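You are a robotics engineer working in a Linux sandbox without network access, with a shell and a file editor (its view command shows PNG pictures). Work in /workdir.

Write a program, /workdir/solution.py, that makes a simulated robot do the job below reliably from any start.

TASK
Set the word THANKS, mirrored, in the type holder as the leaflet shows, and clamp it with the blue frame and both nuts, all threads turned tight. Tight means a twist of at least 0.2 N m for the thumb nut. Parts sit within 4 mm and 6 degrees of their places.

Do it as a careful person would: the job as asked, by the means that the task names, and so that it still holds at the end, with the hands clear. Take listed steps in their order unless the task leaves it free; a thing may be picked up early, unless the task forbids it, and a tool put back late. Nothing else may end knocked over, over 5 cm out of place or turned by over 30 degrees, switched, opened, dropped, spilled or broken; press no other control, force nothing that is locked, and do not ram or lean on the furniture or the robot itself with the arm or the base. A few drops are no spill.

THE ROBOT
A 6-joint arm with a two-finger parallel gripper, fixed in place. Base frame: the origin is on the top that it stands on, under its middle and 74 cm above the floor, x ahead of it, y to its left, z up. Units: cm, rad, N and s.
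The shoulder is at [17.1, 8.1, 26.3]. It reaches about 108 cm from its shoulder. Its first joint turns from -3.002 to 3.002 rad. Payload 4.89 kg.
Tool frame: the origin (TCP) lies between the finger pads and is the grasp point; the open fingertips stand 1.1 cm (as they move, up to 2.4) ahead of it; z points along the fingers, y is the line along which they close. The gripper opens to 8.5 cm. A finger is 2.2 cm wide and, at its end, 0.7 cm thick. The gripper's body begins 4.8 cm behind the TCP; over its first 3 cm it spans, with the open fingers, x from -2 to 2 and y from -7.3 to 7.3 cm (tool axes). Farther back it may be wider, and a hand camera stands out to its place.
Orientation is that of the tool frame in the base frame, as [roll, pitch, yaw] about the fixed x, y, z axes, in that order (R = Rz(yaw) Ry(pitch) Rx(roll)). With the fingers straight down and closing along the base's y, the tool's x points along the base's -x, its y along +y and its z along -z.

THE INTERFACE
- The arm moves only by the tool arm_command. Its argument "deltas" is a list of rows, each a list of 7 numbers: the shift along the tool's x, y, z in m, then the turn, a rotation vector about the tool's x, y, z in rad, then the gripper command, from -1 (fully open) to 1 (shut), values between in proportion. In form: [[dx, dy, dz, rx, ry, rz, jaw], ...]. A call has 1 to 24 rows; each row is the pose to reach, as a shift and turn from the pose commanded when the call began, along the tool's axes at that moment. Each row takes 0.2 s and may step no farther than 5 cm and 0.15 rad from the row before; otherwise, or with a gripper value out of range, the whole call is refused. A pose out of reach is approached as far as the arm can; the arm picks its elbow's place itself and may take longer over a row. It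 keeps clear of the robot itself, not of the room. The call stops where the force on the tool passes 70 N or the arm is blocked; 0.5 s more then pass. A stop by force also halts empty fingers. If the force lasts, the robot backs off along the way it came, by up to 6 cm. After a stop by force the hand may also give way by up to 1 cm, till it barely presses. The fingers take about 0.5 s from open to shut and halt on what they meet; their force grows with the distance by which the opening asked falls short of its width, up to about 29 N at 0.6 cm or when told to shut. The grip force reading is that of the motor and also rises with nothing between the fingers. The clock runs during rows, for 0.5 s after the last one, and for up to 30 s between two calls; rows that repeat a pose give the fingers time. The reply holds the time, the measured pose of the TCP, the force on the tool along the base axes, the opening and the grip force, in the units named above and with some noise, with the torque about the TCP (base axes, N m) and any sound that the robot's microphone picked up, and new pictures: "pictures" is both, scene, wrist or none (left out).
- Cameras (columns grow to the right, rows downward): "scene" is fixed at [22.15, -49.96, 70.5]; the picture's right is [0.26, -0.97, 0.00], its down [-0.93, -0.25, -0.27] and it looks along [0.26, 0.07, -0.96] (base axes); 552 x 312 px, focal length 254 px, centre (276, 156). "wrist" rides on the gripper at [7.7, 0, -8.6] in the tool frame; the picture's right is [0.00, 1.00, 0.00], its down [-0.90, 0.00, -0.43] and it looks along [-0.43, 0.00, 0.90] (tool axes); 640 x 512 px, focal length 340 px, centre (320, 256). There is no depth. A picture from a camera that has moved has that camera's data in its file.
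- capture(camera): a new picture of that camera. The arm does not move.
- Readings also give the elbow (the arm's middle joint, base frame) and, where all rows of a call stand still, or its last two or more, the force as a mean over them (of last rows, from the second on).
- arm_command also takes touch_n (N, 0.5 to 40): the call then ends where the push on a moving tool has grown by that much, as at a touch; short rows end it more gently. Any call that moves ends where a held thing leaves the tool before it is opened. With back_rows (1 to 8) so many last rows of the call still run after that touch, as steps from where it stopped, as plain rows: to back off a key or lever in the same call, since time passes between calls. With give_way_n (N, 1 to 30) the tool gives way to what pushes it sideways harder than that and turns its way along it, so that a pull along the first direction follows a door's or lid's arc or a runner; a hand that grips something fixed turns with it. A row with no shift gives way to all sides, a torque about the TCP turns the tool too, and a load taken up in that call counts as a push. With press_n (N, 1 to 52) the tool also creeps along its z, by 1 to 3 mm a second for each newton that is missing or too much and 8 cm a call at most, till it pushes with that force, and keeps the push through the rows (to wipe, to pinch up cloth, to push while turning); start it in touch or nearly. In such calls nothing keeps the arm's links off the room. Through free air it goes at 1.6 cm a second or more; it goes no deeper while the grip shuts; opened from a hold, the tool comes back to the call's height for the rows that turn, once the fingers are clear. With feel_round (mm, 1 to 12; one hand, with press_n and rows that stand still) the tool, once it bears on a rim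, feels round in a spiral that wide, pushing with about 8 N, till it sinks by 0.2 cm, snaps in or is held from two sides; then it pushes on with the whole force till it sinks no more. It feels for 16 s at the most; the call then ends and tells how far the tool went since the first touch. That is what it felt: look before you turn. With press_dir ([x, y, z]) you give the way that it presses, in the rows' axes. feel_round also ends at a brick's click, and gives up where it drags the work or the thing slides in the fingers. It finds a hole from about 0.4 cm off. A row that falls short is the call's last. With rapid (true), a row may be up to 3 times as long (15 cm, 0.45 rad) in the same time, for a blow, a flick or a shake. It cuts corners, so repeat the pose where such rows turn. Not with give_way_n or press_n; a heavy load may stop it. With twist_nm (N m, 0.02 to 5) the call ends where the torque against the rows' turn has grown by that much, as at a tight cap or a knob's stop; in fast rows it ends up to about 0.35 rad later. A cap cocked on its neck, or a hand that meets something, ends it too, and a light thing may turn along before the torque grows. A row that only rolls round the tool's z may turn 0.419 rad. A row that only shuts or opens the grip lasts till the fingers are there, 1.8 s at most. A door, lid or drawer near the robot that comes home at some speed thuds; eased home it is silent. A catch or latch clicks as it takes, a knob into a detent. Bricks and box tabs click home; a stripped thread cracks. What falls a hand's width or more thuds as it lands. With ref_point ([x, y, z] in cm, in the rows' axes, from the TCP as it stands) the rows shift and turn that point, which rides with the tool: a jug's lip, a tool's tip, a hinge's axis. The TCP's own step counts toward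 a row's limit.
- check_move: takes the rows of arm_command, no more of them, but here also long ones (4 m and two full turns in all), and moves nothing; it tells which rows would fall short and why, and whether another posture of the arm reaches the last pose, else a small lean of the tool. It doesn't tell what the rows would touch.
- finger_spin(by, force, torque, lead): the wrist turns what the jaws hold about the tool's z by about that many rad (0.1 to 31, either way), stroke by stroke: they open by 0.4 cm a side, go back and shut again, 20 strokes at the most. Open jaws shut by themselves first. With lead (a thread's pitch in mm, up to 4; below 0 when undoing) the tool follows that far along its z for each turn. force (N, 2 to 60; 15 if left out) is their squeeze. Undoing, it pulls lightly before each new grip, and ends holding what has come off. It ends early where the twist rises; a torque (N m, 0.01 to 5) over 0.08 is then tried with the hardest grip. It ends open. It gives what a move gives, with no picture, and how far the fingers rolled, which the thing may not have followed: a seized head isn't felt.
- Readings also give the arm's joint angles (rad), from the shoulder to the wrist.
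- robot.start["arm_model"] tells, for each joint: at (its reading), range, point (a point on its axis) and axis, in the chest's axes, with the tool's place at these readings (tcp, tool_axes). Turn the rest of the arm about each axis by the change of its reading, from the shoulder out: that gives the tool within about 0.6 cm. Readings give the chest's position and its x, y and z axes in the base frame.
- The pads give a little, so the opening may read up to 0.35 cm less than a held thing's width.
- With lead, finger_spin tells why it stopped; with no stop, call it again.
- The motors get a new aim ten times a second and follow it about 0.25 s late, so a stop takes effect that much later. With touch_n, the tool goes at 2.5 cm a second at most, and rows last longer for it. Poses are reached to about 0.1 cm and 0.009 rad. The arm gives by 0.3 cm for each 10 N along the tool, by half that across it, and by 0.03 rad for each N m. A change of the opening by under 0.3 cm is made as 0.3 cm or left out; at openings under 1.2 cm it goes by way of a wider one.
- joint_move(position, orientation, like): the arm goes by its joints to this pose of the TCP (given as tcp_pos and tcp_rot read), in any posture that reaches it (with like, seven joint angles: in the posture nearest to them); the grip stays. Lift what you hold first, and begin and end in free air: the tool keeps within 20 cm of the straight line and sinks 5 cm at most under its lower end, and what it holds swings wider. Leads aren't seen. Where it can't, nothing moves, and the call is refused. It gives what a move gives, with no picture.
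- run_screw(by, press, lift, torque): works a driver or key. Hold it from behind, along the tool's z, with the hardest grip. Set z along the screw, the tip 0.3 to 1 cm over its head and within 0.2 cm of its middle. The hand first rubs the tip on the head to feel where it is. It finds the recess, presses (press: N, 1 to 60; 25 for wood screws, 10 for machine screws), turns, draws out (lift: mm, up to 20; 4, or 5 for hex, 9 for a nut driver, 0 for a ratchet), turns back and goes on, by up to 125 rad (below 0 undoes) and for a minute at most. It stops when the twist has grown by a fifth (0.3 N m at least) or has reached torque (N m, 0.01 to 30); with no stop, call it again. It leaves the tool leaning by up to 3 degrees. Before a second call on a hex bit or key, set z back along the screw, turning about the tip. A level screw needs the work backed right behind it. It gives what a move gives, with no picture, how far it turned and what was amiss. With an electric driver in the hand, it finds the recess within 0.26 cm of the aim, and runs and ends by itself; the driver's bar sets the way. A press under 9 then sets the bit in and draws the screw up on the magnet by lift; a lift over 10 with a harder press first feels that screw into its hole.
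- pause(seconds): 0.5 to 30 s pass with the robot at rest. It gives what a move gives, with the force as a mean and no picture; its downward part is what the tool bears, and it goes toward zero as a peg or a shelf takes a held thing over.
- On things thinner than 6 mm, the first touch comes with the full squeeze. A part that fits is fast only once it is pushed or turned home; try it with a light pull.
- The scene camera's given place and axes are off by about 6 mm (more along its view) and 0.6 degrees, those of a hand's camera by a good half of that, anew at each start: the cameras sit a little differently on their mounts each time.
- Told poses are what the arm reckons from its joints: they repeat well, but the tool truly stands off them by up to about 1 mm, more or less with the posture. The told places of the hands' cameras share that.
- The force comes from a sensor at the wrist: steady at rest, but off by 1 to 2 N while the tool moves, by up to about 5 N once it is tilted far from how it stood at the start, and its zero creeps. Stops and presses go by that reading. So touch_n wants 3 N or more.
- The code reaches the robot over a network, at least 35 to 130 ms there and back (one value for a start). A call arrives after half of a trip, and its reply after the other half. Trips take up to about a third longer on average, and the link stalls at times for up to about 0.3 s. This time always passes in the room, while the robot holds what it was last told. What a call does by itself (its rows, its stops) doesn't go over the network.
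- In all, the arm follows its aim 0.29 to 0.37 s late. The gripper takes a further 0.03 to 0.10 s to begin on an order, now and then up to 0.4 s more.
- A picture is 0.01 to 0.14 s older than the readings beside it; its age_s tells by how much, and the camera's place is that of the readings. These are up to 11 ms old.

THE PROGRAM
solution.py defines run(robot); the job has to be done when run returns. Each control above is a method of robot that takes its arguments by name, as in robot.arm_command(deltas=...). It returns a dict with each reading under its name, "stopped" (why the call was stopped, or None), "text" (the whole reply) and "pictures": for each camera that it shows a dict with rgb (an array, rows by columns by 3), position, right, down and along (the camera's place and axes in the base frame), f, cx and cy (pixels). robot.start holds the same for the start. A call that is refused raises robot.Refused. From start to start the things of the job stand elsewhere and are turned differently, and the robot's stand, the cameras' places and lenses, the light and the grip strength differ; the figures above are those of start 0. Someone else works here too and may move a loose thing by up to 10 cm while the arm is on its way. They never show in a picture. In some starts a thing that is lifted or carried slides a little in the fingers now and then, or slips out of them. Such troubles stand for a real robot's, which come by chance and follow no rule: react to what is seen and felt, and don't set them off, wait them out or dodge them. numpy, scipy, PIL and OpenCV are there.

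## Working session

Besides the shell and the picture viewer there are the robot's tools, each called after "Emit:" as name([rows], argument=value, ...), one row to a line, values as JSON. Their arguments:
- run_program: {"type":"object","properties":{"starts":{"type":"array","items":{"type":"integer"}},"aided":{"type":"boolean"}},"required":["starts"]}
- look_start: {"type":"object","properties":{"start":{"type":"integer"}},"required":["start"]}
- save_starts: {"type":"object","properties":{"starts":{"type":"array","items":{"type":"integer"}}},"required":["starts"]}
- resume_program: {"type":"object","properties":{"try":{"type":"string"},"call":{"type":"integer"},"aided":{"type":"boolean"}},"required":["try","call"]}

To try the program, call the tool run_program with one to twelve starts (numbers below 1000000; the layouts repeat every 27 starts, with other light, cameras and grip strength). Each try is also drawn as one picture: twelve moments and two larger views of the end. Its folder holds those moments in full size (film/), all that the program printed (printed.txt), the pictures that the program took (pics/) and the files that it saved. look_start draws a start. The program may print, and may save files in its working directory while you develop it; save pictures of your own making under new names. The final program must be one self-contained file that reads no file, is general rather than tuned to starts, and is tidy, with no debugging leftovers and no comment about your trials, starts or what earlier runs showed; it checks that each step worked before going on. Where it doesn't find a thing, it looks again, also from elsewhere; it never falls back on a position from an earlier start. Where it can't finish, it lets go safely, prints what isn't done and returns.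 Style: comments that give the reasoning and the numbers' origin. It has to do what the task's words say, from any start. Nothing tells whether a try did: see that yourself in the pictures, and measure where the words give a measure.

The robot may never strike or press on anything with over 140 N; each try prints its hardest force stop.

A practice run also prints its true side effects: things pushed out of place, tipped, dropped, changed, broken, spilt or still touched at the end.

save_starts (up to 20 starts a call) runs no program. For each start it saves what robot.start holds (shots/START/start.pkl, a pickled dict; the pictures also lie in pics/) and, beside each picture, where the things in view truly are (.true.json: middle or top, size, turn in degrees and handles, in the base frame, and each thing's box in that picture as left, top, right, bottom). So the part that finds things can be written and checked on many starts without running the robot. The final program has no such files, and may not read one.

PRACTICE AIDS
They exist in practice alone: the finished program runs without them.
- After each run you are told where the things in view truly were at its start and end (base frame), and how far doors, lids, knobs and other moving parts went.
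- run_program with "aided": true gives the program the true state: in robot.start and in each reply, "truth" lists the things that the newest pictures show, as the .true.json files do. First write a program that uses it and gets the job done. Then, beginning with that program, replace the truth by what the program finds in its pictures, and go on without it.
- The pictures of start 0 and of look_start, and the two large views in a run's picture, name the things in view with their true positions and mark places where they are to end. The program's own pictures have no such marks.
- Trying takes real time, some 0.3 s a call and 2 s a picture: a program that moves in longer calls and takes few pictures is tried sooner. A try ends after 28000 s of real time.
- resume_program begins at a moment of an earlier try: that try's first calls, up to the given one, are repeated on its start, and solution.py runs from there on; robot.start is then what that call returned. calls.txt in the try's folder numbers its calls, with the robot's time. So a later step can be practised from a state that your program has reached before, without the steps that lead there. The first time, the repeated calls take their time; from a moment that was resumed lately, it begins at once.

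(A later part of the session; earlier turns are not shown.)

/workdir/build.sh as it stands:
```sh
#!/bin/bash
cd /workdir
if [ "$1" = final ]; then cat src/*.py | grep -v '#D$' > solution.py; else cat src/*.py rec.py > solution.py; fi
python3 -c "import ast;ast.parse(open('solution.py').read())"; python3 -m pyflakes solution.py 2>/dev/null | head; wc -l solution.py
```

```bash
cd /workdir; cat src/g_grips.py src/h_bench.py
```

```text
# ---------------------------------------------------------------- choosing grips

LIFT = 5.0     # a grip is approached from this far above
TRAVEL = 3.6   # hand and load travel above this height, which clears all but the leaflet
GAP = 0.15     # the least room beside a finger; neighbours count as larger by the same


class Grip:
    """The tool's pose in a part's frame, given by the place midway between the fingertips."""

    def __init__(self, tip, R, width, cost=0.0):
        self.pose, self.width, self.cost = Pose(tip - R[:, 2] * fingertip(width), R), width, cost


def setting_grips(shape):
    """The grips by which a part can be set in the holder."""
    if shape is FRAME:   # 2.4 off the middle, the camera looks straight down through a stud's hole
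        return [Grip([x * np.cos(yaw), 0, z], fingers_down(yaw), shape.width, z + 0.1 * abs(x - 2.4))
                for x in (2.4, 0, -2.4) for z in (0.05, 0.2) for yaw in ring(2)]
    if shape is NUT:     # the fingertips clear of the frame; from the handle's side the holder is seen best
        return [Grip([0, 0, z], fingers_down(yaw), shape.width, z + abs(yaw - np.pi / 2))
                for z in (0.45, 0.7) for yaw in (np.pi / 2, np.pi / 4, 0.75 * np.pi, 0, np.pi)]
    # Above the foot, and shifted so that the 2.2 wide fingers stay 0.15 short of the neighbour.
    return [Grip([1.25 - shape.half, 0, z], fingers_down(yaw), shape.width, z + 0.05 * yaw)
            for z in (0.85, 1.15, 1.4) for yaw in ring(2)]


@functools.lru_cache(None)
def moving_grips(shape):
    """All grips in which the pads cover a good part of two opposite sides."""
    if shape is FRAME:
        return []
    # A pair of sides: a frame with y across them, their half length, their heights, the width between.
    if shape is NUT:
        sides = [(flat(0, 0, BOSS_HIGH, yaw), 0.15, 0, NUT_HIGH - BOSS_HIGH, shape.width) for yaw in ring(6) / 2]
    else:
        length = FACE_Z if shape.colour == "brass" else shape.top
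        sides = [(Pose(), shape.half, FOOT_HIGH + 0.2, shape.top, 2 * BODY_Y),   # the body, missing the foot
                 (Pose(), shape.half, 0, FOOT_HIGH, 2 * FOOT_Y),                 # the foot
                 (flat(0, 0, 0, np.pi / 2), BODY_Y, 0, shape.top, 2 * shape.half),               # the flanks
                 (Pose([0, 0.7, length / 2], turn(x=np.pi / 2)), shape.half - 0.15, 0, 1.4, length)]   # the ends
    grips = []
    for (frame, half, low, high, width), yaw, pitch in itertools.product(sides, ring(2), ring(48)):
        x, z = np.reshape(np.meshgrid(np.linspace(-half, half, 13), np.linspace(0, high, 24)), (2, -1))
        R = fingers_down(yaw) @ turn(y=pitch)
        whole = 2 * half * (high - low) if shape is not NUT else 3.0
        for shift, depth in itertools.product((0, 0.4, -0.4, 0.8, -0.8, 1.2, -1.2), (0.7, 0.35, 0, -0.3)):
            tip = UP * (low + high) / 2 + R @ [shift, 0, depth]
            q = (np.c_[x, 0 * x, z] - tip) @ R
            covered = (abs(q[:, 0]) < 1.1) & (q[:, 2] < 0)
            area = whole * covered[z >= low].mean()
            if area > min(0.33 * whole, 0.9) and not covered[z < low].any():
                grips.append(Grip(frame @ tip, frame.R @ R, width, 0.8 / area + 0.1 * abs(shift)))
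    return grips


def resting_poses(shape):
    """The ways in which a part lies still on the table, upright first."""
    turns = [np.eye(3)]
    if isinstance(shape, Sort):
        turns += [turn(y=deg(90 * s)) for s in (1, -1)] + [turn(x=deg(103 * s)) for s in (1, -1)]
    if shape is NUT:
        turns += [turn(y=deg(90)) @ turn(z=yaw) for yaw in ring(12)]
    points = np.vstack([corners(solid) for solid in shape.solids])
    return [Pose(-UP * (points @ R[2]).min(), R) for R in turns]


def slant(tool):
    """The angle between the fingers and straight down."""
    return np.pi - tool.tilt


def off_table(tool, width):
    """A quick first test: the hand points downward and is clear of the table."""
    if slant(tool) > deg(67):
        return False
    hand = hand_balls(round(width, 1))
    return (hand[:, :3] @ tool.R[2] + tool.p[2] - hand[:, 3]).min() > GAP


def above(tool, distance):
    """Backed out of a grip: upward, but square to the line along which the fingers close."""
    way = UP - tool.R[:, 1] * tool.R[2, 1]
    return tool.shifted(way * distance / norm(way))


def opening_for(tool, width, room):
    """An opening with which the fingers can get into and out of a grip, or None."""
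    if room.clearance(tool, width) > GAP:
        for opening in (width + 1.7, width + 0.9):
            if all(room.clearance(above(tool, d), opening) > GAP for d in (0, LIFT, 0.6, 1.3, 2.2, 3.5)):
                return opening
    return None


Plan = collections.namedtuple("Plan", "grip pose opening stop")


def plan_grip(piece, setting, room, places, crowding):
    """How to take a piece: by one of the `setting` grips if it can be, else by a grip in
    which it is put down at a better `stop`, on one of the free `places`.  The plan's pose
    is the piece's, turned as the grip needs it.  None if there is no way."""
    shape, rests = piece.shape, resting_poses(piece.shape)
    stops = [[flat(*place, 0, yaw) @ rest for place in places for yaw in ring(8)] for rest in rests]

    def cost(grip, tool):
        # Middling angles of the last joint leave room to correct the aim.
        return grip.cost + crowding(tool, grip.width) + 0.5 * max(abs(Posture(tool).wrist[2]) - 2.6, 0)

    @functools.lru_cache(None)
    def plan(pose, moves):
        if moves == 0:
            options = [(grip, pose @ flat(0, 0, 0, yaw)) for grip in setting for yaw in shape.turns]
            for grip, turned in sorted(options, key=lambda o: cost(o[0], o[1] @ o[0].pose)):
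                opening = opening_for(turned @ grip.pose, grip.width, room)
                if opening:
                    return Plan(grip, turned, opening, None)
            return None
        way_in = functools.lru_cache(None)(lambda grip: opening_for(pose @ grip.pose, grip.width, room))
        options = []
        for grip in moving_grips(shape):
            tool = pose @ grip.pose
            if off_table(tool, grip.width):
                options += [(cost(grip, tool) + slant(tool) ** 2 + slant(rest @ grip.pose) ** 2, grip, ends)
                            for rest, ends in zip(rests, stops if moves > 1 else stops[:1])
                            if off_table(rest @ grip.pose, grip.width)]
        for _, grip, ends in sorted(options, key=lambda o: o[0]):
            for stop in sorted(ends, key=lambda end: abs(Posture(end @ grip.pose).wrist[2])) if way_in(grip) else ():
                if opening_for(stop @ grip.pose, grip.width, room) and plan(stop, moves - 1):
                    return Plan(grip, pose, way_in(grip), stop)
        return None

    return plan(piece.pose, 0) or plan(piece.pose, 1) or plan(piece.pose, 2) or plan(piece.pose, 3)


# ---------------------------------------------------------------- knowing the bench

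# From here the hand camera sees the whole table: x, y, z, the camera's side, and a lean away from it.
SURVEY = [(26, -58, 32, 0, 0.35), (22, -68, 30, 0, 0), (27, -22, 30, 0, 0), (44, -22, 30, 0.4, 0),
          (44, -60, 30, 0, 0), (38, -75, 30, 2.0, 0.25), (16, -78, 30, 1.57, 0.25)]
OVER_ALL = 27.5     # the leaflet, the tallest thing, is 26.5 high
WIDE_BERTH = 1.3    # kept from the leaflet, which the lightest touch would shift
LIKELY = 0.25       # a spot of this rank is worth a close look

Spot = collections.namedtuple("Spot", "rank colour point")
# By colour: how a spot is examined, in how many views, from what distance.
CLOSE_LOOKS = dict(brass=(examine_letter, 2, 8.5), steel=(examine_steel, 3, 8.5), blue=(examine_frame, 3, 20))


class Bench:
    """What is known of the table, and the moves and looks that keep it known."""

    def __init__(self, robot):
        self.arm, self.mount, self.table_tint = Arm(robot), TOLD_MOUNT, None
        self.holder = self.board = self.leaflet = self.frame_rest = None
        self.loose = []      # pieces that lie about
        self.spots = []      # places where the last views suggest more of them
        self.set = []        # pieces in the holder, in its frame
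        self.held = None     # the piece in the fingers, in the tool's frame
        self.grip = None     # how it was taken
        self.missed = {}     # by name: where a piece was when it went missing
        self.surveys, self.lowest, self.holder_sure = 0, OVER_ALL, False

    # ---- obstacles

    def tall(self, margin=WIDE_BERTH):
        return grown([(self.leaflet @ pose, solid) for pose, solid in LEAFLET_SOLIDS], margin) if self.leaflet else []

    def large(self):
        things = (self.holder, HOLDER.solids), (self.board, BOARD.solids), (self.frame_rest, REST_SOLIDS)
        return [(pose, solid) for pose, solids in things if pose for solid in solids]

    def set_solids(self):
        return [solid for piece in self.set for solid in piece.carried_by(self.holder).solids]

    def pieces(self):
        return self.loose + [piece.carried_by(self.holder) for piece in self.set]

    def solids(self, but=None, margin=WIDE_BERTH):
        small = [solid for piece in self.loose if piece is not but for solid in piece.solids] + self.set_solids()
        small += [(flat(*spot.point[:2]), box(1.6, 1.6, (0, 3))) for spot in self.spots if spot.rank > LIKELY]
        small += [(Pose(place), box(1, 1, 1)) for place in self.arm.stalls]
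        return self.tall(margin) + self.large() + grown(small, GAP)

    def hiders(self, point=None):
        """What may stand between the camera and the table, or a part at this point."""
        solids = self.tall(0)[:1] + [(Pose(), PEDESTAL)]
        if point is not None:
            others = [solid for piece in self.pieces() if norm(piece.centre - point) > 0.5 for solid in piece.solids]
            solids += [(pose, solid) for pose, solid in grown(self.large() + others, -0.03)
                       if distance_to(pose.inv() @ point, solid) < 7]
        return solids

    def crowding(self, tool, width):
        """A cost for fingers that come down close to anything, known or not."""
        outside = tool @ [[0, side * (width / 2 + 2), fingertip(width)] for side in (1, -1)]
        return sum(0.3 * max(1 - self.floor_room[self.map.cell(point)], 0) for point in outside)

    def free_places(self, count=3):
        """Bare spots of the table near the holder and at a handy reach, for putting things down."""
        places, taken = self.map.places, [piece.centre for piece in self.loose] + [spot.point for spot in self.spots]
        reach = np.linalg.norm(places - SHOULDER[:2], axis=2)
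        room, chosen = np.minimum(self.table_room, self.map.depth_in(~self.map.covered(self.tall(7)))), []
        for point in taken:
            room = np.minimum(room, np.linalg.norm(places - point[:2], axis=2) - 1.5)
        for _ in range(count):
            merit = np.minimum(room, 6.5) - 0.02 * np.linalg.norm(places - self.holder.p[:2], axis=2)
            merit -= 0.2 * np.maximum(abs(reach - 62) - 14, 0)
            chosen.append(places[np.unravel_index(merit.argmax(), merit.shape)])
            room = room * (np.linalg.norm(places - chosen[-1], axis=2) > 9)
        return chosen

    # ---- moving

    def move(self, target, step, **options):
        """A straight move that minds the held piece.  Tells whether a touch ended it."""
        stopped = self.arm.line(target, step, **options)
        if self.held:
            if stopped:
                self.arm.wait()
            if self.arm.opening < 0.8:   # no part is taken by less than 1.2
                piece, self.held = self.held.carried_by(self.arm.tool), None
                self.arm.line(self.arm.tool.shifted(UP * 3))
                self.miss(piece, "slipped out of the fingers")
        if stopped and not options:
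            raise Mishap("the arm was stopped on its way")
        return bool(stopped)

    def rise(self):
        """Straight up, till the fingers are over everything.  Where that would bring the
        elbow to the mast, the wrist leans outward on the way."""
        start, room = self.arm.tool, Room([])
        ends = [tool_from_wrist(start.at_height(max(start.p[2], 33)).p, Posture(start).wrist + [pitch, 0, 0])
                for pitch in (0, 0.15, 0.3, 0.45)]
        self.move(max(ends, key=lambda end: min(room.clearance(end, WIDE), 2.5) - 6 * slant(end)), 3.0)

    def travel_room(self):
        return Room(self.solids(), self.lowest)

    def go(self, target):
        """Through free air to a pose above the things."""
        room, load = self.travel_room(), np.zeros((0, 3))
        if self.held:
            load = np.vstack([pose @ corners(solid) for pose, solid in self.held.solids])
        way = route(self.arm.tool, target, lambda tool: room.clearance(tool, self.arm.opening, load))
        if not way:
            raise Mishap("no clear way for the arm")
        for pose in way:
            self.move(pose, 3.0 if self.held else 4.5)

    # ---- looking

    def look(self):
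        self.arm.wait(2, pictures="wrist")
        view = View(self.arm.reply["pictures"]["wrist"], self.arm.tool, self.arm.opening, self.mount)
        if self.table_tint is not None:
            view.colours = colours(view.image, self.table_tint)
        return view

    def look_from(self, poses):
        """Views from those of the poses that are free."""
        views, room = [], self.travel_room()
        self.arm.set_opening(WIDE)
        for pose in poses:
            if room.clearance(pose, WIDE) > 0.6:
                self.go(pose)
                views.append(self.look())
        return views

    def look_at(self, point, count, distance=8.5, before=(), facing=np.zeros(3)):
        """Views with the point that far ahead of the TCP, each from a new side, and as
        near as can be to the way `facing`."""
        views, room, poses = list(before), self.travel_room(), []
        for wrist in itertools.product((0, 0.2, -0.2, 0.45, -0.45), (0, 0.25, -0.25, 0.5, -0.5), ring(12, -2.88)):
            R = tool_from_wrist(point, wrist).R
            poses.append(tool_from_wrist(point - R @ [4.3 - 0.45 * distance, 0, distance], wrist))

        def way(camera):
            return (camera.p - point) / norm(camera.p - point)

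        def cost(pose):
            seen_from = way(pose @ self.mount)
            alike = max((seen_from @ way(view.camera) - np.cos(deg(40)) for view in views), default=0)
            rolling = abs(Posture(pose).wrist[2] - Posture(self.arm.tool).wrist[2])
            return 1.5 * slant(pose) + 0.15 * rolling + 10 * max(alike, 0) - 4 * seen_from @ facing

        for _ in range(count):
            free = (pose for pose in sorted(poses, key=cost) if room.clearance(pose, WIDE) > 0.7
                    and not hidden(point[None], (pose @ self.mount).p, self.tall(1))[0])
            views += self.look_from(itertools.islice(free, 1))
        return views

    def survey(self):
        """Look over the whole table, each time from other places, and find the large things."""
        shift, turning = [([0, 0], 0), ([4, 3], 0.5), ([-3, 5], -0.5)][self.surveys % 3]
        views = self.look_from(Pose([x + shift[0], y + shift[1], z], fingers_down(yaw + turning) @ turn(y=-lean))
                               for x, y, z, yaw, lean in SURVEY)
        self.surveys += 1
        self.table_tint = table_tint(views)
        for view in views:
            view.colours = colours(view.image, self.table_tint)
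        top = TopView(views)
        self.on_table = top.table()
        self.leaflet = self.find(top, LEAFLET, LEAFLET_LOOKS, 5) or self.leaflet
        top = TopView(views, self.hiders())
        holder = self.find(top, HOLDER, HOLDER_LOOKS, 0)
        self.holder, self.holder_sure = holder or self.holder, bool(holder)
        # The board is nearly square; only its edges tell which way round it lies.
        self.board = self.find(top, BOARD, BOARD_LOOKS, 0, turns=(0, np.pi / 2)) or self.board
        return top

    def find(self, top, shape, looks, margin, level=0.0, turns=(0,)):
        """A large thing's pose, or None.  True matches score over 0.8, others under 0.6."""
        score, guess = top.search(looks, ring(120), self.on_table > margin)
        fits = [fit(top.views, shape, guess @ flat(0, 0, level, yaw), lying(1.5, 0.1), (12, 8, 6, 4, 3), top.hiders)
                for yaw in turns]
        note("find", shape.name, round(score, 2), [round(q, 2) for _, q in fits])  #D
        return max(fits, key=lambda f: f[1])[0] if score > 0.62 else None

    def draw_map(self, views):
        """Note where the table is bare, and where small parts seem to lie."""
        self.map = top = TopView(views, self.hiders())
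        self.table_room = top.depth_in(top.share("green", 0) > 0.4)
        self.floor_room = top.depth_in(self.floor(top) > 0.4)
        self.loose = [piece for piece in self.loose if piece.shape not in BLANKS.values()]   # worth a new look
        self.spots = []
        self.note_spots(top)

    def floor(self, top):
        board = top.covered(placed(self.board, BOARD.solids), 0.5) if self.board else 0
        return np.maximum(top.share("green", 0), top.share("wood", BOARD_FLOOR) * board).astype(np.float32)

    def mark(self, views):
        known = collections.defaultdict(list, brass=placed(self.frame_rest, REST_SOLIDS))   # its wood, in shade
        for piece in self.pieces():
            known[piece.shape.colour] += piece.solids
        for view in views:
            mark_parts(view, self.holder, known)
        return views

    def note_spots(self, top):
        self.mark(top.views)
        never = top.covered(self.tall(0)[1:2] + [(Pose(), PEDESTAL)], 0.6) | (self.on_table < 1)
        floor = np.maximum(self.floor(top), top.covered(self.large() + [
            solid for piece in self.pieces() for solid in piece.solids], 0.5))
        found = [Spot(rank, colour, point) for colour in ("brass", "steel") for rank, point in top.spots(colour, floor)
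                 if not never[top.cell(point)]]
        found, self.spots = sorted(found + self.spots, key=lambda spot: -spot.rank), []
        for spot in found:
            if all(norm((spot.point - other.point)[:2]) > 2 for other in self.spots if other.colour == spot.colour):
                self.spots.append(spot)

    def take_stock(self):
        """Find the large things, calibrate the camera on holder and frame, and map the table."""
        self.rise()
        for attempt in range(3):
            top = self.survey()
            frame = self.find(top, FRAME, FRAME_LOOKS, 0, FRAME_LAID)
            note("survey", self.holder, frame, self.leaflet, self.board)  #D
            if not (self.holder_sure and frame) or (attempt < 2 and not (self.leaflet and self.board)):
                continue
            self.lowest = TRAVEL
            close = self.look_from(tool_from_wrist(self.holder.p + UP * 14, [0, 0, roll]) for roll in (-2.3, -0.8, 0.8, 2.3))
            views = top.views + close
            self.mount, (self.holder, frame) = calibrate(views, [(HOLDER, self.holder), (FRAME, frame)])
            met = [fit([view], HOLDER, self.holder, lying(0.01, 1e-4), (2,))[1] for view in close]
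            note("calibrated", TOLD_MOUNT.step_to(self.mount), np.round(met, 2), self.holder)  #D
            if len(met) > 1 and min(met) > 0.45:
                break
        else:
            raise Trouble("the holder and the frame were not both found")
        self.frame_rest, self.loose = frame.at_height(0), [Piece(FRAME, frame, 1.0)]
        self.refit(views)
        self.draw_map(views)

    def refit(self, views):
        """Leaflet and board once more: close views place the edges that are near to a part best."""
        if self.leaflet:
            self.leaflet = fit(views, LEAFLET, self.leaflet, lying(0.5, 0.02), (8, 6, 4, 3))[0]
        if self.board:
            self.board = fit(views, BOARD, self.board, lying(0.3, 0.01), (8, 6, 4, 3), self.hiders())[0]

    def survey_again(self):
        for _ in range(3):
            top = self.survey()
            if self.holder_sure:
                self.draw_map(top.views)
                return top
        raise Trouble("the holder was not found again")

    # ---- the small parts

    def miss(self, piece, why):
        """Give up what is known of a piece, and the present try."""
        self.loose = [other for other in self.loose if other is not piece]
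        self.missed[piece.name] = piece.centre
        raise Mishap(f"the {piece.name} {why}")

    def examine(self, spot):
        """Take a close look at a spot and note what lies there."""
        self.spots = [other for other in self.spots if other is not spot]
        method, count, distance = CLOSE_LOOKS[spot.colour]
        views, hiders = self.mark(self.look_at(spot.point, count, distance)), self.hiders(spot.point)
        if len(views) < 2:
            return
        levels = [0.0, BOARD_FLOOR]
        if distance_to(self.holder.inv() @ spot.point, box(12.5, 3, 9)) < 0:
            levels += [PLATE_TOP, NUT_SEAT]
        piece = method(views, spot.point, levels, hiders)
        is_blank = piece.shape in BLANKS.values()
        if (is_blank or piece.merit < SURE) and (piece.merit > 0.5 or spot.rank > LIKELY):
            point = piece.centre if piece.merit > 0.5 else spot.point
            for side in (1, -1):   # its ends show best how it lies
                views = self.look_at(point, 1, distance, views, side * piece.pose.R[:, 2])
            piece = method(self.mark(views), point, levels, hiders)
        note("examined", spot.colour, round(spot.rank, 2), piece)  #D
        # A letter that stands and still cannot be read may be a spare one, and is left alone.
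        if piece.merit > 0.64 and not (piece.shape in BLANKS.values() and piece.pose.tilt < 0.1):
            self.refit(views)
            self.loose = [other for other in self.loose if norm(other.centre - piece.centre) > 1.2] + [piece]
            self.spots = [other for other in self.spots if norm((other.point - piece.centre)[:2]) > 2]

    def examine_round(self, piece):
        """Examine the likely spots that may be in the way of the fingers at a piece."""
        while spots := [spot for spot in self.spots if spot.rank > LIKELY and norm(spot.point - piece.centre) < 6.5]:
            self.examine(spots[0])

    def known(self, shape):
        return best_of([piece for piece in self.loose if piece.shape is shape])

    def locate(self, shape):
        """A loose part: from what is known, from a look round the place where it went
        missing, or from new surveys.  For a letter, it may be a blank that has to be
        stood up before it can be read."""
        last = self.missed.pop(shape.name, self.missed.pop("letter", None))

        def promise(spot):   # nothing gets much over 10 cm from where it was
            return spot.rank * (4 if last is not None and norm(spot.point - last) < 13 else 1)

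        for search in range(3):
            if search:
                top = self.survey_again()
                if shape is FRAME:
                    last = top.search(FRAME_LOOKS, ring(120)[:60], self.on_table > 0)[1].p
            elif last is not None and shape is not FRAME:
                self.note_spots(TopView(self.look_at(np.r_[last[:2], 1.5], 3, 18), self.hiders()))
            if shape is FRAME and last is not None:
                self.examine(Spot(1.0, "blue", np.r_[last[:2], 1.5]))
            for _ in range(11):
                spots = [spot for spot in self.spots
                         if spot.colour == shape.colour and promise(spot) > LIKELY / (1 + 2 * search)]
                if self.known(shape) or self.known(BLANKS.get(shape.name)) or not spots:
                    break
                self.examine(max(spots, key=promise))
            blanks = [piece for piece in self.loose if piece.shape in BLANKS.values() and shape.name in BLANKS]
            if self.known(shape) or blanks:
                return self.known(shape) or min(blanks, key=lambda piece: abs(piece.shape.half - shape.half))
        raise Trouble(f"the {shape.name} was not found")
```

```bash
cd /workdir; cat src/i_job.py; cat rec.py dev.py
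```

```text
# ---------------------------------------------------------------- handling parts

HOVER = 4.3   # a carried part's underside on arriving: above the studs and the set letters


class Hand(Bench):
    """Taking parts up, seeing how they sit in the fingers, and putting them down."""
    midway = 0.0   # the tool's y at which the camera finds the middle between the pads
    expected = None

    def pick(self, piece, plan):
        shape, arm = piece.shape, self.arm
        arm.set_opening(plan.opening)
        self.go(above(plan.pose @ plan.grip.pose, LIFT))
        # A last look: it sharpens the aim, and the piece may have been moved meanwhile.
        views, hiders = [self.look()], self.hiders(piece.centre)
        pose, bold = fit(views, shape, plan.pose, lying(0.3, 0.08), (8, 6, 4, 3, 2), hiders)
        note("hover", piece.name, round(bold, 2), round(edge_share(views, shape, pose, hiders), 2), plan.pose.step_to(pose))  #D
        if max(bold, edge_share(views, shape, pose, hiders)) < 0.5:
            self.miss(piece, "is no longer where it was seen")
        tool = pose @ plan.grip.pose
        self.move(above(tool, 2.5), 2.0)
        touched = self.move(tool, 0.6, touch_n=7)
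        if not touched:
            arm.settle(tool)
            arm.set_opening(0)
        note("gripped", touched, arm.opening, plan.grip.width)  #D
        if touched or abs(arm.opening - plan.grip.width) > 0.3:
            arm.set_opening(plan.opening)
            self.move(above(tool, LIFT), 1.5)
            self.miss(piece, "could not be gripped")
        self.loose.remove(piece)
        self.held, self.grip = Piece(shape, (arm.tool.inv() @ pose).shifted([0, self.midway, 0])), plan.grip
        # Where its middle should be in the tool's frame, and within how much: parts slide downward, if at all.
        self.expected = self.held.centre, np.array([0.06, 1.0, 0.12])
        self.move(above(tool, LIFT), 1.2)

    def aim(self, pose):
        """The tool's pose that brings the held part to this one."""
        return pose @ self.held.pose.inv()

    def let_go(self, lift=LIFT):
        """Open a little and draw back.  Returns the piece where it was left."""
        piece, self.held = self.held.carried_by(self.arm.tool), None
        self.arm.set_opening(self.arm.opening + 1.1)
        self.move(above(self.arm.tool, lift), 1.2)
        return piece

    def put_down(self, stop):
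        self.go(above(self.aim(stop), LIFT))
        if not self.move(above(self.aim(stop), 0.5), 0.5, touch_n=4):
            self.move(self.aim(stop).shifted(-0.5 * UP), 0.12, touch_n=4)
        note("put down", stop.step_to(self.arm.tool @ self.held.pose))  #D
        piece = Piece(self.held.shape, stop, 1.0)
        if piece.shape in BLANKS.values() and stop.tilt < 0.1:   # now it can be read
            self.spots.append(Spot(2.0, "brass", piece.centre))
        else:
            self.loose.append(piece)
        self.let_go()

    def put_aside(self):
        """Put the held piece down on a free place, the frame back on its rest."""
        shape, room = self.held.shape, self.travel_room()
        # Straight up first: the piece may be in the holder, and deeper than it seems.
        self.move(self.arm.tool.shifted(UP * max(HOVER + 2.5 - (self.arm.tool @ self.held.centre)[2], 0)), 0.8)
        if shape is FRAME:
            stops = [self.frame_rest @ flat(0, 0, FRAME_LAID, yaw) for yaw in FRAME.turns]
        else:
            rest = min(resting_poses(shape), key=lambda rest: slant(self.aim(rest)))
            stops = [flat(*place, 0, yaw) @ rest for place in self.free_places() for yaw in ring(8)]
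        stops = [stop for stop in stops if room.clearance(above(self.aim(stop), LIFT), self.arm.opening) > 0.3]
        if not stops:
            raise Trouble(f"there is no place to put the {shape.name} down")
        self.put_down(min(stops, key=lambda stop: norm(self.arm.tool.step_to(self.aim(stop)) * [1, 1, 1, 3, 3, 3])))

    def fetch(self, shape, seat):
        """Take a part in a grip by which it can be set at `seat`, in the holder's frame.
        One that lies badly, or at the edge of reach, is first put down in a better place."""
        for _ in range(7):
            piece = self.locate(shape)
            self.examine_round(piece)
            piece, plan = self.known(shape) or piece, None
            for margin in (WIDE_BERTH, 0.5):
                over_seat = Room(self.tall(margin))
                setting = [grip for grip in setting_grips(piece.shape) if all(
                    over_seat.clearance(above(self.holder @ seat @ grip.pose, d), grip.width) > 0.3 for d in (0, 4))]
                room = Room(self.solids(piece, margin))
                plan = plan or plan_grip(piece, setting, room, self.free_places(), self.crowding)
            if not plan:
                self.miss(piece, "lies where the fingers cannot get at it")
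            note("plan", piece, "slant", round(np.degrees(slant(plan.pose @ plan.grip.pose))), plan.grip.width, plan.opening, plan.stop)  #D
            self.pick(piece, plan)
            if plan.stop:
                self.put_down(plan.stop)
            elif piece.shape is shape:
                return
            else:
                self.put_aside()
        raise Mishap(f"the {shape.name} did not come to stand well")

    def see_held(self, view):
        """Measure the held part.  Flat pads leave it free only to slide and to pitch between them."""
        shape, tool = self.held.shape, view.tool
        spread, hiders = np.array([0.3, 0.1, 0.15, 0.02, 0.1, 0.02]), self.set_solids()

        def tried(step):
            about = tool @ Pose(self.held.centre)
            guess = about.nudged(step) @ about.inv() @ tool @ self.held.pose
            return Piece(shape, *fit([view], shape, guess, spread, (6, 4, 3, 2), hiders, tool.R))

        seen = tried(np.zeros(6))
        if seen.merit < 0.7:
            slides = itertools.product((-0.6, -0.3, 0, 0.3, 0.6), [0], (0, 0.4, 0.8), [0], (-0.2, 0, 0.2), [0])
            seen = best_of([seen] + [tried(np.array(step)) for step in slides])
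        taken = tool @ self.grip.pose.inv()
        slid = taken.step_to(seen.pose)
        note("held", shape.name, round(seen.merit, 2), slid)  #D
        if seen.merit < 0.45 or norm(slid[:3]) > 0.8 or norm(slid[3:]) > deg(7):
            raise Mishap(f"the {shape.name} has shifted in the fingers")
        if shape is not FRAME and norm(slid[3:]) < deg(2.5):   # on a small part, this much is noise
            seen = Piece(shape, *fit([view], shape, Pose(seen.pose.p, taken.R), spread * [1, 1, 1, 1e-3, 1e-3, 1e-3],
                                     (4, 3, 2), hiders, tool.R))
        self.held = seen.carried_by(tool.inv())
        if shape is not FRAME:
            # One picture tells a small part's distance only within 0.25; what is expected settles the rest.
            (centre, doubt), ray = self.expected, (self.held.centre - self.mount.p) / norm(self.held.centre - self.mount.p)
            along = (centre - self.held.centre) @ (ray / doubt ** 2) / (ray @ (ray / doubt ** 2) + 0.25 ** -2)
            self.held = self.held.carried_by(Pose(along * ray))
            note("  in hand", self.held.centre - centre, round(along, 2))  #D
        self.midway += 0.25 * (self.held.centre[1] - self.midway)
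        if isinstance(shape, Sort) and (seen.pose.inv() @ tool @ [0, 0, 1.5])[0] - 1.1 < -shape.half:
            raise Mishap(f"the fingers stand out beside the {shape.name}")

    def check_spacer(self, near):
        """Of the black spacer in the fingers, the camera sees two sharp edges, and only
        against the bare table: the near one of its foot and the far one of its top.  They
        tell whether it sits as it was taken."""
        room = self.travel_room()

        def bare(tool):   # the strip of the table that is seen behind the spacer
            behind = min(self.table_room[self.map.cell(tool @ [x, 0, 7.5])] for x in (-2, -4, -6, -8))
            return min(behind, 2) + min(room.clearance(tool, self.arm.opening), 0.5) - 0.02 * norm(tool.p - near.p)

        self.go(max((near.shifted([x, y, 0]) for x in range(-12, 13, 3) for y in range(-12, 13, 3)), key=bare))
        view = self.look()
        piece = self.held.carried_by(view.tool)
        side = np.sign((piece.pose.inv() @ view.camera.p)[0]) * (piece.shape.half - 0.04)   # less the bevel
        misses = []
        for x, z in ((side, 0.04), (-side, piece.shape.top - 0.04)):
            edge = np.array([[x, y, z, 0, 1, 0] for y in np.linspace(-0.7, 0.7, 9)])
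            match = Match(view, Shape("edge", [], bold=[edge]), piece.pose, 8)
            misses.append(np.median(match.miss) if match.weight.sum() > 4 else 99)
        note("spacer", np.array(misses))  #D
        # A pixel is 0.04 cm; a pixel more between the edges is 2 degrees of pitch.
        if max(np.abs(misses)) > 3 or abs(misses[0] - misses[1]) > 2:
            raise Mishap("the spacer has shifted in the fingers")

    def see_holder(self, view, more=()):
        """Measure the holder in the same picture; it is loose and may have been shifted."""
        hiders = self.set_solids() + list(more)
        if self.held:
            hiders += self.held.carried_by(view.tool).solids
        shape = FRAMED if any(piece.shape is FRAME for piece in self.set) else HOLDER
        pose, met = fit([view], shape, self.holder, lying(0.3, 0.02), (8, 6, 4, 3, 2), hiders)
        note("holder", round(met, 2), self.holder.step_to(pose)[[0, 1, 5]] * [1, 1, 57.3])  #D
        self.holder_sure = met > 0.45
        if not self.holder_sure:
            raise Mishap("the holder is no longer where it was seen")
        self.holder = pose


# ---------------------------------------------------------------- the job

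PITCH = 1.0    # mm, the studs' M6 thread
SNUG = 0.08    # N m, the most that finger_spin gives with its light grip
TIGHT = 0.22   # the 0.2 N m asked for, and the reading's noise
AMPLE = 0.28   # not much beyond this, the pads slip on the nut


class Job(Hand):
    """The steps of the leaflet."""

    def at(self, x, z, y=0.0):
        """The tool's pose that brings the held part to this place in the holder's frame."""
        return self.aim(self.holder @ Pose([x, y, z]))

    def where(self):
        """The held part's place in the holder's frame."""
        return (self.holder.inv() @ self.arm.tool @ self.held.pose).p

    def line_up(self, x, z, see_part=True):
        """Bring the held part over its place, by pictures that show it together with the holder."""
        for _ in range(4):
            if self.move(self.at(x, z), 0.6, touch_n=5):
                self.move(self.at(x, HOVER), 1.0)
                raise Mishap(f"the {self.held.name} met something above its place")
            view = self.look()
            if see_part:
                self.see_held(view)
            self.see_holder(view)
            if norm(self.where() - [x, 0, z]) < 0.2:
                break
        self.arm.settle(self.at(x, z))

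    def lower(self, x, y, seat, rim):
        """Go down till the part bears on something, and tell whether that is its seat.  If
        it stands on the rim instead, that shows how deep it sits in the fingers."""
        self.move(self.at(x, seat - 0.4, y), 0.1, touch_n=4)
        note("lowered", self.where() - [x, y, seat], self.arm.reply["force"])  #D
        height = self.where()[2]
        if height < seat + 0.43:   # a part that has slid in the fingers bears early; the rim is 0.6 higher at least
            return True
        if abs(height - rim) < 0.4:
            self.held = self.held.carried_by(Pose([0, 0, height - rim - 0.05]))   # it eases off by 0.05
            self.expected = self.held.centre, np.array([0.3, 1.0, 0.04])
        self.move(self.at(x, rim + 0.4, y), 0.4)
        return False

    def close_up(self, x, z):
        """Slide the held part towards the S till the row is tight, which it should be at x."""
        for push in (3, 5):
            self.move(self.at(x - 0.3, z), 0.05, touch_n=push)
            note("closed up", self.where() - [x, 0, z], self.arm.reply["force"])  #D
            if self.where()[0] < x + 0.12:
                break

    def leave(self, place):
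        """Let the held part go and see that it has stayed at its place."""
        piece = self.let_go(3.5)
        view = self.look()
        self.see_holder(view, piece.solids)
        pose, met = fit([view], piece.shape, self.holder @ place, lying(0.2, 0.02), (6, 4, 3, 2), self.set_solids())
        off = (self.holder @ place).step_to(pose)
        note("left", piece.name, round(met, 2), off)  #D
        if met < 0.4 or norm(off[:2]) > 0.4:
            if piece.shape is not FRAME:
                self.spots.append(Spot(1.0, piece.shape.colour, piece.centre))
            self.miss(piece, "does not sit in its place")
        self.set.append(Piece(piece.shape, self.holder.inv() @ pose))

    def set_sort(self, sort):
        """The pocket is 0.2 longer than the row.  Each letter goes down beside its place and
        is slid up to the others, so that all of this play is left for the spacer."""
        x = ROW_X[sort.name]
        self.fetch(sort, Pose([x, 0, POCKET_FLOOR]))
        is_letter = bool(sort.face)
        if not is_letter:
            self.check_spacer(self.at(x, HOVER))
        self.go(self.at(x + 0.5, HOVER))
        self.line_up(x + 0.5, HOVER, is_letter)
        for y in (0, 0.05, -0.05, 0.1, -0.1):   # the pocket is 0.1 wider than the foot
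            self.line_up(x + 0.4, PLATE_TOP + 0.3, is_letter)
            down_at = x + 0.4
            if not is_letter:   # feel for the T, and go down along its flank
                self.close_up(x, PLATE_TOP + 0.2)
                down_at = self.where()[0] + 0.05
            self.arm.settle(self.at(down_at, PLATE_TOP + 0.2, y))
            if self.lower(down_at, y, POCKET_FLOOR, PLATE_TOP):
                if is_letter:
                    self.close_up(x, self.where()[2] + 0.04)
                return self.leave(Pose([self.where()[0], 0, POCKET_FLOOR]))
        self.move(self.at(x + 0.4, HOVER), 1.0)
        raise Mishap(f"the {sort.name} did not go into the pocket")

    def set_frame(self):
        """The window has 0.06 of play round the letters; if it catches, try a little aside."""
        self.fetch(FRAME, Pose([0, 0, FRAME_SEAT]))
        self.go(self.at(0, HOVER + 0.3))
        self.line_up(0, HOVER + 0.3)
        for x, y in ((0, 0), (0, 0.06), (0, -0.06), (0.07, 0), (-0.07, 0)):
            self.line_up(0, 3.65)
            self.arm.settle(self.at(x, 3.65, y))
            if self.lower(x, y, FRAME_SEAT, STUD_TOP):
                return self.leave(Pose([0, 0, FRAME_SEAT]))
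        self.move(self.at(0, HOVER + 0.3), 1.0)
        raise Mishap("the frame did not go over the letters")

    def run_down(self, gap):
        """Spin the nut between the fingers till it meets the frame, about `gap` below it."""
        self.held, lowest = None, self.arm.tool.p[2] - gap - 0.15
        for _ in range(4):
            self.arm.spin(31.0, SNUG, PITCH)
            note("spin", self.arm.tool.p, self.arm.reply["text"][-90:].replace("\n", "; "))  #D
            if self.arm.reply["stopped"] or self.arm.tool.p[2] < lowest:
                break

    def twist(self):
        """Turn the nut between the fingers with the full grip, and tell the highest twist that it
        stood.  Slipping pads hold best in brisk strokes and as they pass a flat of its rim; the
        flats are 0.52 rad apart, so strokes of 0.41 rad end at all points of one in turn."""
        arm, twists = self.arm, []
        arm.wait()
        zero = arm.reply["moment"][2]
        arm.set_opening(0)
        while len(twists) < 6 and max(twists, default=0) < AMPLE:
            arm.send([arm.tool.nudged([0, 0, 0, 0, 0, 0.41])])
            twists.append(arm.reply["moment"][2] - zero)
        note("twist", np.array(twists + [0] * (len(twists) == 6)), arm.reply["gripper_force"])  #D
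        arm.set_opening(NUT.width + 1.3)
        return max(twists)

    def set_nut(self, x):
        self.fetch(NUT, Pose([x, 0, NUT_SEAT]))
        self.go(self.at(x, HOVER))
        self.line_up(x, HOVER)
        self.line_up(x, STUD_TOP + 0.3)
        touched, first = self.move(self.at(x, NUT_START - 0.4), 0.1, touch_n=4), self.where()[2]
        if touched and first > NUT_START + 0.2:   # the stud's point leads the nut only from 0.1 off
            self.arm.wait(6, press_n=8, feel_round=3)
        note("lowered", round(first - NUT_START, 2), self.where() - [x, 0, NUT_START], self.arm.reply["force"])  #D
        if not touched or self.where()[2] > max(NUT_START + 0.35, first - 0.4):
            raise Mishap("the nut did not go on its stud")
        self.set.append(Piece(NUT, Pose([x, 0, NUT_SEAT])))
        self.run_down(NUT_START - NUT_SEAT)
        self.move(above(self.arm.tool, 4.0), 1.2)

    def tighten(self, x):
        """See whether a nut is down on the frame, turn it on, and tell whether it is tight."""
        room, place = self.travel_room(), self.holder @ Pose([x, 0, NUT_SEAT])
        grips = [grip for grip in setting_grips(NUT) if room.clearance(above(place @ grip.pose, 4), 4) > 0.5]
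        if not grips:
            raise Trouble("the fingers cannot get at a nut")
        self.arm.set_opening(NUT.width + 1.3)
        self.go(above(place @ grips[0].pose, 4))
        view = self.look()
        self.see_holder(view)
        place = self.holder @ Pose([x, 0, NUT_SEAT])
        pose, met = fit([view], NUT, place, [0.05, 0.05, 0.4, 1e-4, 1e-4, 1e-4], (10, 8, 6, 4, 3, 2))
        note("nut", round(met, 2), place.step_to(pose))  #D
        if met < 0.5:
            raise Mishap("a nut is not seen on its stud")
        # The last joint starts far enough back for all strokes.
        tool = tool_from_wrist(pose @ grips[0].pose.p, [0, 0, -1.2])
        self.go(above(tool, 4))
        if self.move(tool, 0.6, touch_n=7):
            self.move(above(tool, 4), 1.2)
            raise Mishap("the fingers met something beside a nut")
        self.arm.settle(tool)
        gap = pose.p[2] - NUT_SEAT
        tight = gap < 0.25 and self.twist() > TIGHT
        if not tight:
            self.run_down(gap)
        self.move(above(self.arm.tool, 4.0), 1.2)
        return tight

    def tighten_both(self):
        slack = STUDS
        for _ in range(4):
            slack = [(name, x) for name, x in slack if not self.tighten(x)]
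        if slack:
            raise Trouble(f"the nut by the {slack[0][0]} was not felt to be tight")

    def attempt(self, step, *arguments):
        """Do a step; after a mishap, put things in order and begin it anew."""
        for _ in range(10):
            try:
                if self.held:
                    self.put_aside()
                if self.holder and not self.holder_sure:
                    self.survey_again()
                return step(*arguments)
            except Mishap as mishap:
                print(f"Trying again: {mishap}.")
                last = mishap
        raise Trouble(last)

    def withdraw(self):
        """Leave nothing in the fingers, and take the hand up and away."""
        try:
            if self.held:
                self.put_aside()
        except Trouble:
            if self.held:
                self.arm.line(self.arm.tool.at_height(0), 0.3, touch_n=4)
                self.let_go()
        if self.holder:
            self.look_at(self.holder.p, 1, 20)


def run(robot):
    job = Job(robot)
    steps = [("finding the parts", job.take_stock)]
    steps += [(f"setting the {name}", job.set_sort, SORTS[name]) for name in ROW]
    steps += [("laying the frame on", job.set_frame)]
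    steps += [(f"screwing on the nut by the {name}", job.set_nut, x) for name, x in STUDS]
    steps += [("tightening the nuts", job.tighten_both)]
    try:
        while steps:
            note("STEP", steps[0][0], job.arm.reply["t"])  #D
            job.attempt(*steps[0][1:])
            steps.pop(0)
        print("THANKS is set and clamped, and both nuts are tight.")
    except (Trouble, robot.Refused) as trouble:
        print(f"Stopped, because {trouble}.  Not done: {', '.join(step[0] for step in steps)}.")
    try:
        job.withdraw()
    except (Trouble, robot.Refused) as trouble:
        print(f"The hand could not be taken away, because {trouble}.")


# ---- development recorder
import pickle as _pk
_R=[None]
def _fmt(a):
    if isinstance(a,Piece): return '%s@%s m%.2f'%(a.name,_fmt(a.pose),a.merit)
    if isinstance(a,Pose): return '(%.1f,%.1f,%.2f y%.0f t%.0f)'%(*a.p,np.degrees(a.yaw),np.degrees(a.tilt))
    if isinstance(a,np.ndarray):
        if a.shape==(6,): a=a*[1,1,1,57.3,57.3,57.3]
        return '['+' '.join('%.2f'%x for x in a)+']'
    return str(a)
_log=open('notes.txt','w')
def note(*a):
    _log.write('%d '%_R[0].n+' '.join(_fmt(x) for x in a)+'\n'); _log.flush()
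_print=print
def print(*a):
    note('PRINT',*a); _print(*a)
class _Rec:
    def __init__(s,r): s.r=r; s.n=0; s.start=r.start; s.Refused=r.Refused
    def __getattr__(s,name):
        f=getattr(s.r,name)
        def g(**kw):
            if s.n>2000: raise RuntimeError('watchdog')
            out=f(**kw); s.n+=1
            for k in out:
                if k.startswith('out of reach'): note('SHORT',out[k],out['tcp_pos'])
            if out.get('stopped') and 'as was asked' not in out['stopped']: note('STOPPED',out['stopped'],out.get('tcp_pos'),out.get('opening'))
            if out.get('pictures') and 'tcp_pos' in out:
                d=dict(out); j=_J[0]; d['mount']=(j.mount.p,j.mount.R); d['tint']=j.table_tint
                d['holder']=j.holder and (j.holder.p,j.holder.R); d['held']=j.held and (j.held.name,j.held.pose.p,j.held.pose.R)
                P=lambda q:q and (q.p,q.R); L=lambda ps:[(q.name,getattr(q.shape,'half',0),q.pose.p,q.pose.R) for q in ps]
                d['state']=dict(loose=L(j.loose),set=L(j.set),board=P(j.board),leaflet=P(j.leaflet),frame_rest=P(j.frame_rest))
                _pk.dump(d,open(f'v{s.n:04d}.pkl','wb'))
            return out
        return g
_J=[None]; _run=run; _init=Job.__init__
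def _i(self,robot): _init(self,robot); _J[0]=self
Job.__init__=_i
def run(robot):
    _R[0]=_Rec(robot)
    try: _run(_R[0])
    except Exception:
        import traceback; note('CRASH',traceback.format_exc()); raise
"""offline helpers"""
import glob, pickle, os, sys, time
from PIL import Image
from vw import grid
src=''.join(open(f).read() for f in sorted(glob.glob('/workdir/src/*.py')))
note=lambda *a:None
exec(compile(src,'solution_all','exec'))
def load(f,mount=None):
    d=pickle.load(open(f,'rb'))
    tool=Pose(d['tcp_pos'],Rotation.from_euler('xyz',d['tcp_rot']).as_matrix())
    v=View(d['pictures']['wrist'],tool,d['opening'],mount or TOLD_MOUNT); v.d=d; v.name=f
    return v
def gam(a): return (255*(np.clip(a,0,255)/255.)**0.75).astype(np.uint8)
def overlay(v,items,s=2,bx=None):
    x0,y0,x1,y1=bx or (0,0,640,512)
    im=cv2.resize(gam(v.image[y0:y1,x0:x1]),None,fx=s,fy=s,interpolation=cv2.INTER_CUBIC)
    for shape,pose in items:
        P=pose@shape.edges[:,:3]; P=P[~hidden(P,v.camera.p,placed(pose,shape.hides)+v.hand)]
        for u in (v.project(P)-[x0,y0]+0.5)*s-0.5:
            if abs(u).max()<1e4: cv2.circle(im,(int(u[0]*16),int(u[1]*16)),8,(255,0,0),-1,cv2.LINE_AA,4)
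    return im
def around(v,p,h=50):
    u=np.clip(v.project(p).astype(int),h,[640-h,512-h]); return (u[0]-h,u[1]-h,u[0]+h,u[1]+h)
def truths(run):
    T={}
    for f in sorted(glob.glob(run+'/v*_s*.pkl')):
        for t in pickle.load(open(f,'rb'))['truth']:
            T[t['name'] if 'nut' not in t['name'] else ('nut',round(t['centre'][0]/3),round(t['centre'][1]/3))]=t
    return T
def tpose(t):
    n=t['name']; p=flat(*t['centre'][:2],t['foot_top_z'][0],deg(t['yaw']))
    if n=='type holder': return p@Pose([0,-5.25,0])
    if n=='type board': return p@flat(0,0,0,np.pi/2)
    if n=='leaflet': return p@Pose([0,-9.65,0])
    return p
RUNS=[f'runs/008_start{s}' for s in (2,5,9,10,11,13,14,18,22,23,26)]
def mount_of(run): return Pose(*pickle.load(open(run+'/mount.pk','rb')))
def closeups(run):
    m=mount_of(run); tt=table_tint([load(f) for f in sorted(glob.glob(run+'/v*_s?.pkl'))]); out={}
    for f in sorted(glob.glob(run+'/v*_p*.pkl')):
        tag=f.split('_p')[-1][:-5]; v=load(f,m); v.colours=colours(v.image,tt); out.setdefault(tag,[]).append(v)
    for tag,V in out.items():
        t=[t for t in V[-1].d['truth'] if t['name'].split()[-1]==tag]
        if t: yield tag,V,min(t,key=lambda t:norm(np.array(t['centre'])-V[-1].tool.p))
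def rec(run,n):
    run=run if run.startswith('runs/') else 'runs/'+run
    f=f'{run}/v{n:04d}.pkl'; d=pickle.load(open(f,'rb')); v=load(f,Pose(*d['mount']))
    if d['tint'] is not None: v.colours=colours(v.image,d['tint'])
    v.holder=d['holder'] and Pose(*d['holder']); v.held=None
    if d['held']:
        sh=dict(SORTS,nut=NUT,frame=FRAME)[d['held'][0]]; v.held=Piece(sh,v.tool@Pose(*d['held'][1:]))
    return v
class _FakeRobot:
    def __init__(s,d): s.start=d
def bench_of(run):
    """A bench as after take_stock's map, from a run's first views."""
    run=run if run.startswith('runs/') else 'runs/'+run
    n=[int(l.split()[0]) for l in open(run+'/notes.txt') if ' calibrated ' in l][-1]
    fs=sorted(glob.glob(run+'/v*.pkl')); later=[f for f in fs if int(f[-8:-4])>n][0]; d=pickle.load(open(later,'rb'))
    b=Job(_FakeRobot(d)); b.mount=Pose(*d['mount']); b.table_tint=d['tint']; b.holder=Pose(*d['holder'])
    views=[load(f,b.mount) for f in fs if int(f[-8:-4])<=n]
    for v in views: v.colours=colours(v.image,b.table_tint)
    top=TopView(views[:7]); b.on_table=top.table(); b.leaflet=b.find(top,LEAFLET,LEAFLET_LOOKS,5)
    top=TopView(views[:7],b.hiders()); b.board=b.find(top,BOARD,BOARD_LOOKS,0,turns=(0,np.pi/2)); fr=b.find(top,FRAME,FRAME_LOOKS,0,FRAME_LAID)
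    b.frame_rest,b.loose,b.lowest=fr.at_height(0),[Piece(FRAME,fr,1.0)],TRAVEL
    b.refit(views); b.draw_map(views); b.views=views
    return b
```

```bash
cd /workdir; cp -r src src_bak5; ./build.sh; cat show.py; python3 show.py '024_start15' | tail -70
```

```text
1985 solution.py
"""compact summary of a run's notes"""
import sys,re,glob
for run in sorted(sum([glob.glob('/workdir/runs/'+a) for a in sys.argv[1].split(',')],[])):
    L=[l.rstrip() for l in open(run+'/notes.txt')]
    pat=sys.argv[2] if len(sys.argv)>2 else 'PRINT|STOPPED|CRASH|Error|File '
    print('==',run.split('/')[-1],L[-1].split()[0],'calls')
    for l in L:
        if re.search(pat,l): print('  ',l[:190])
== 024_start15 1276 calls
   65 PRINT Trying again: the S slipped out of the fingers.
   218 PRINT Trying again: the N slipped out of the fingers.
   282 PRINT Trying again: the A slipped out of the fingers.
   412 PRINT Trying again: the H slipped out of the fingers.
   583 PRINT Trying again: the spacer slipped out of the fingers.
   699 PRINT Trying again: the frame slipped out of the fingers.
   782 PRINT Trying again: the nut slipped out of the fingers.
   819 STOPPED the twist at the wrist rose to the torque asked for [34.09, -63.74, 4.8] 3.85
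   846 PRINT Trying again: the nut slipped out of the fingers.
   993 PRINT Trying again: no clear way for the arm.
   1030 PRINT Trying again: no clear way for the arm.
   1030 PRINT Trying again: no clear way for the arm.
   1115 PRINT Trying again: the nut did not go on its stud.
   1149 STOPPED stopped in row 6: it sank and bears again, or is held from two sides; the commanded pose is now the measured one [33.66, -42.87, 4.6] 2.52
   1174 STOPPED the twist at the wrist rose to the torque asked for [34.1, -63.69, 4.74] 3.92
   1276 PRINT Stopped, because the nut by the spacer was not felt to be tight.  Not done: tightening the nuts.
```

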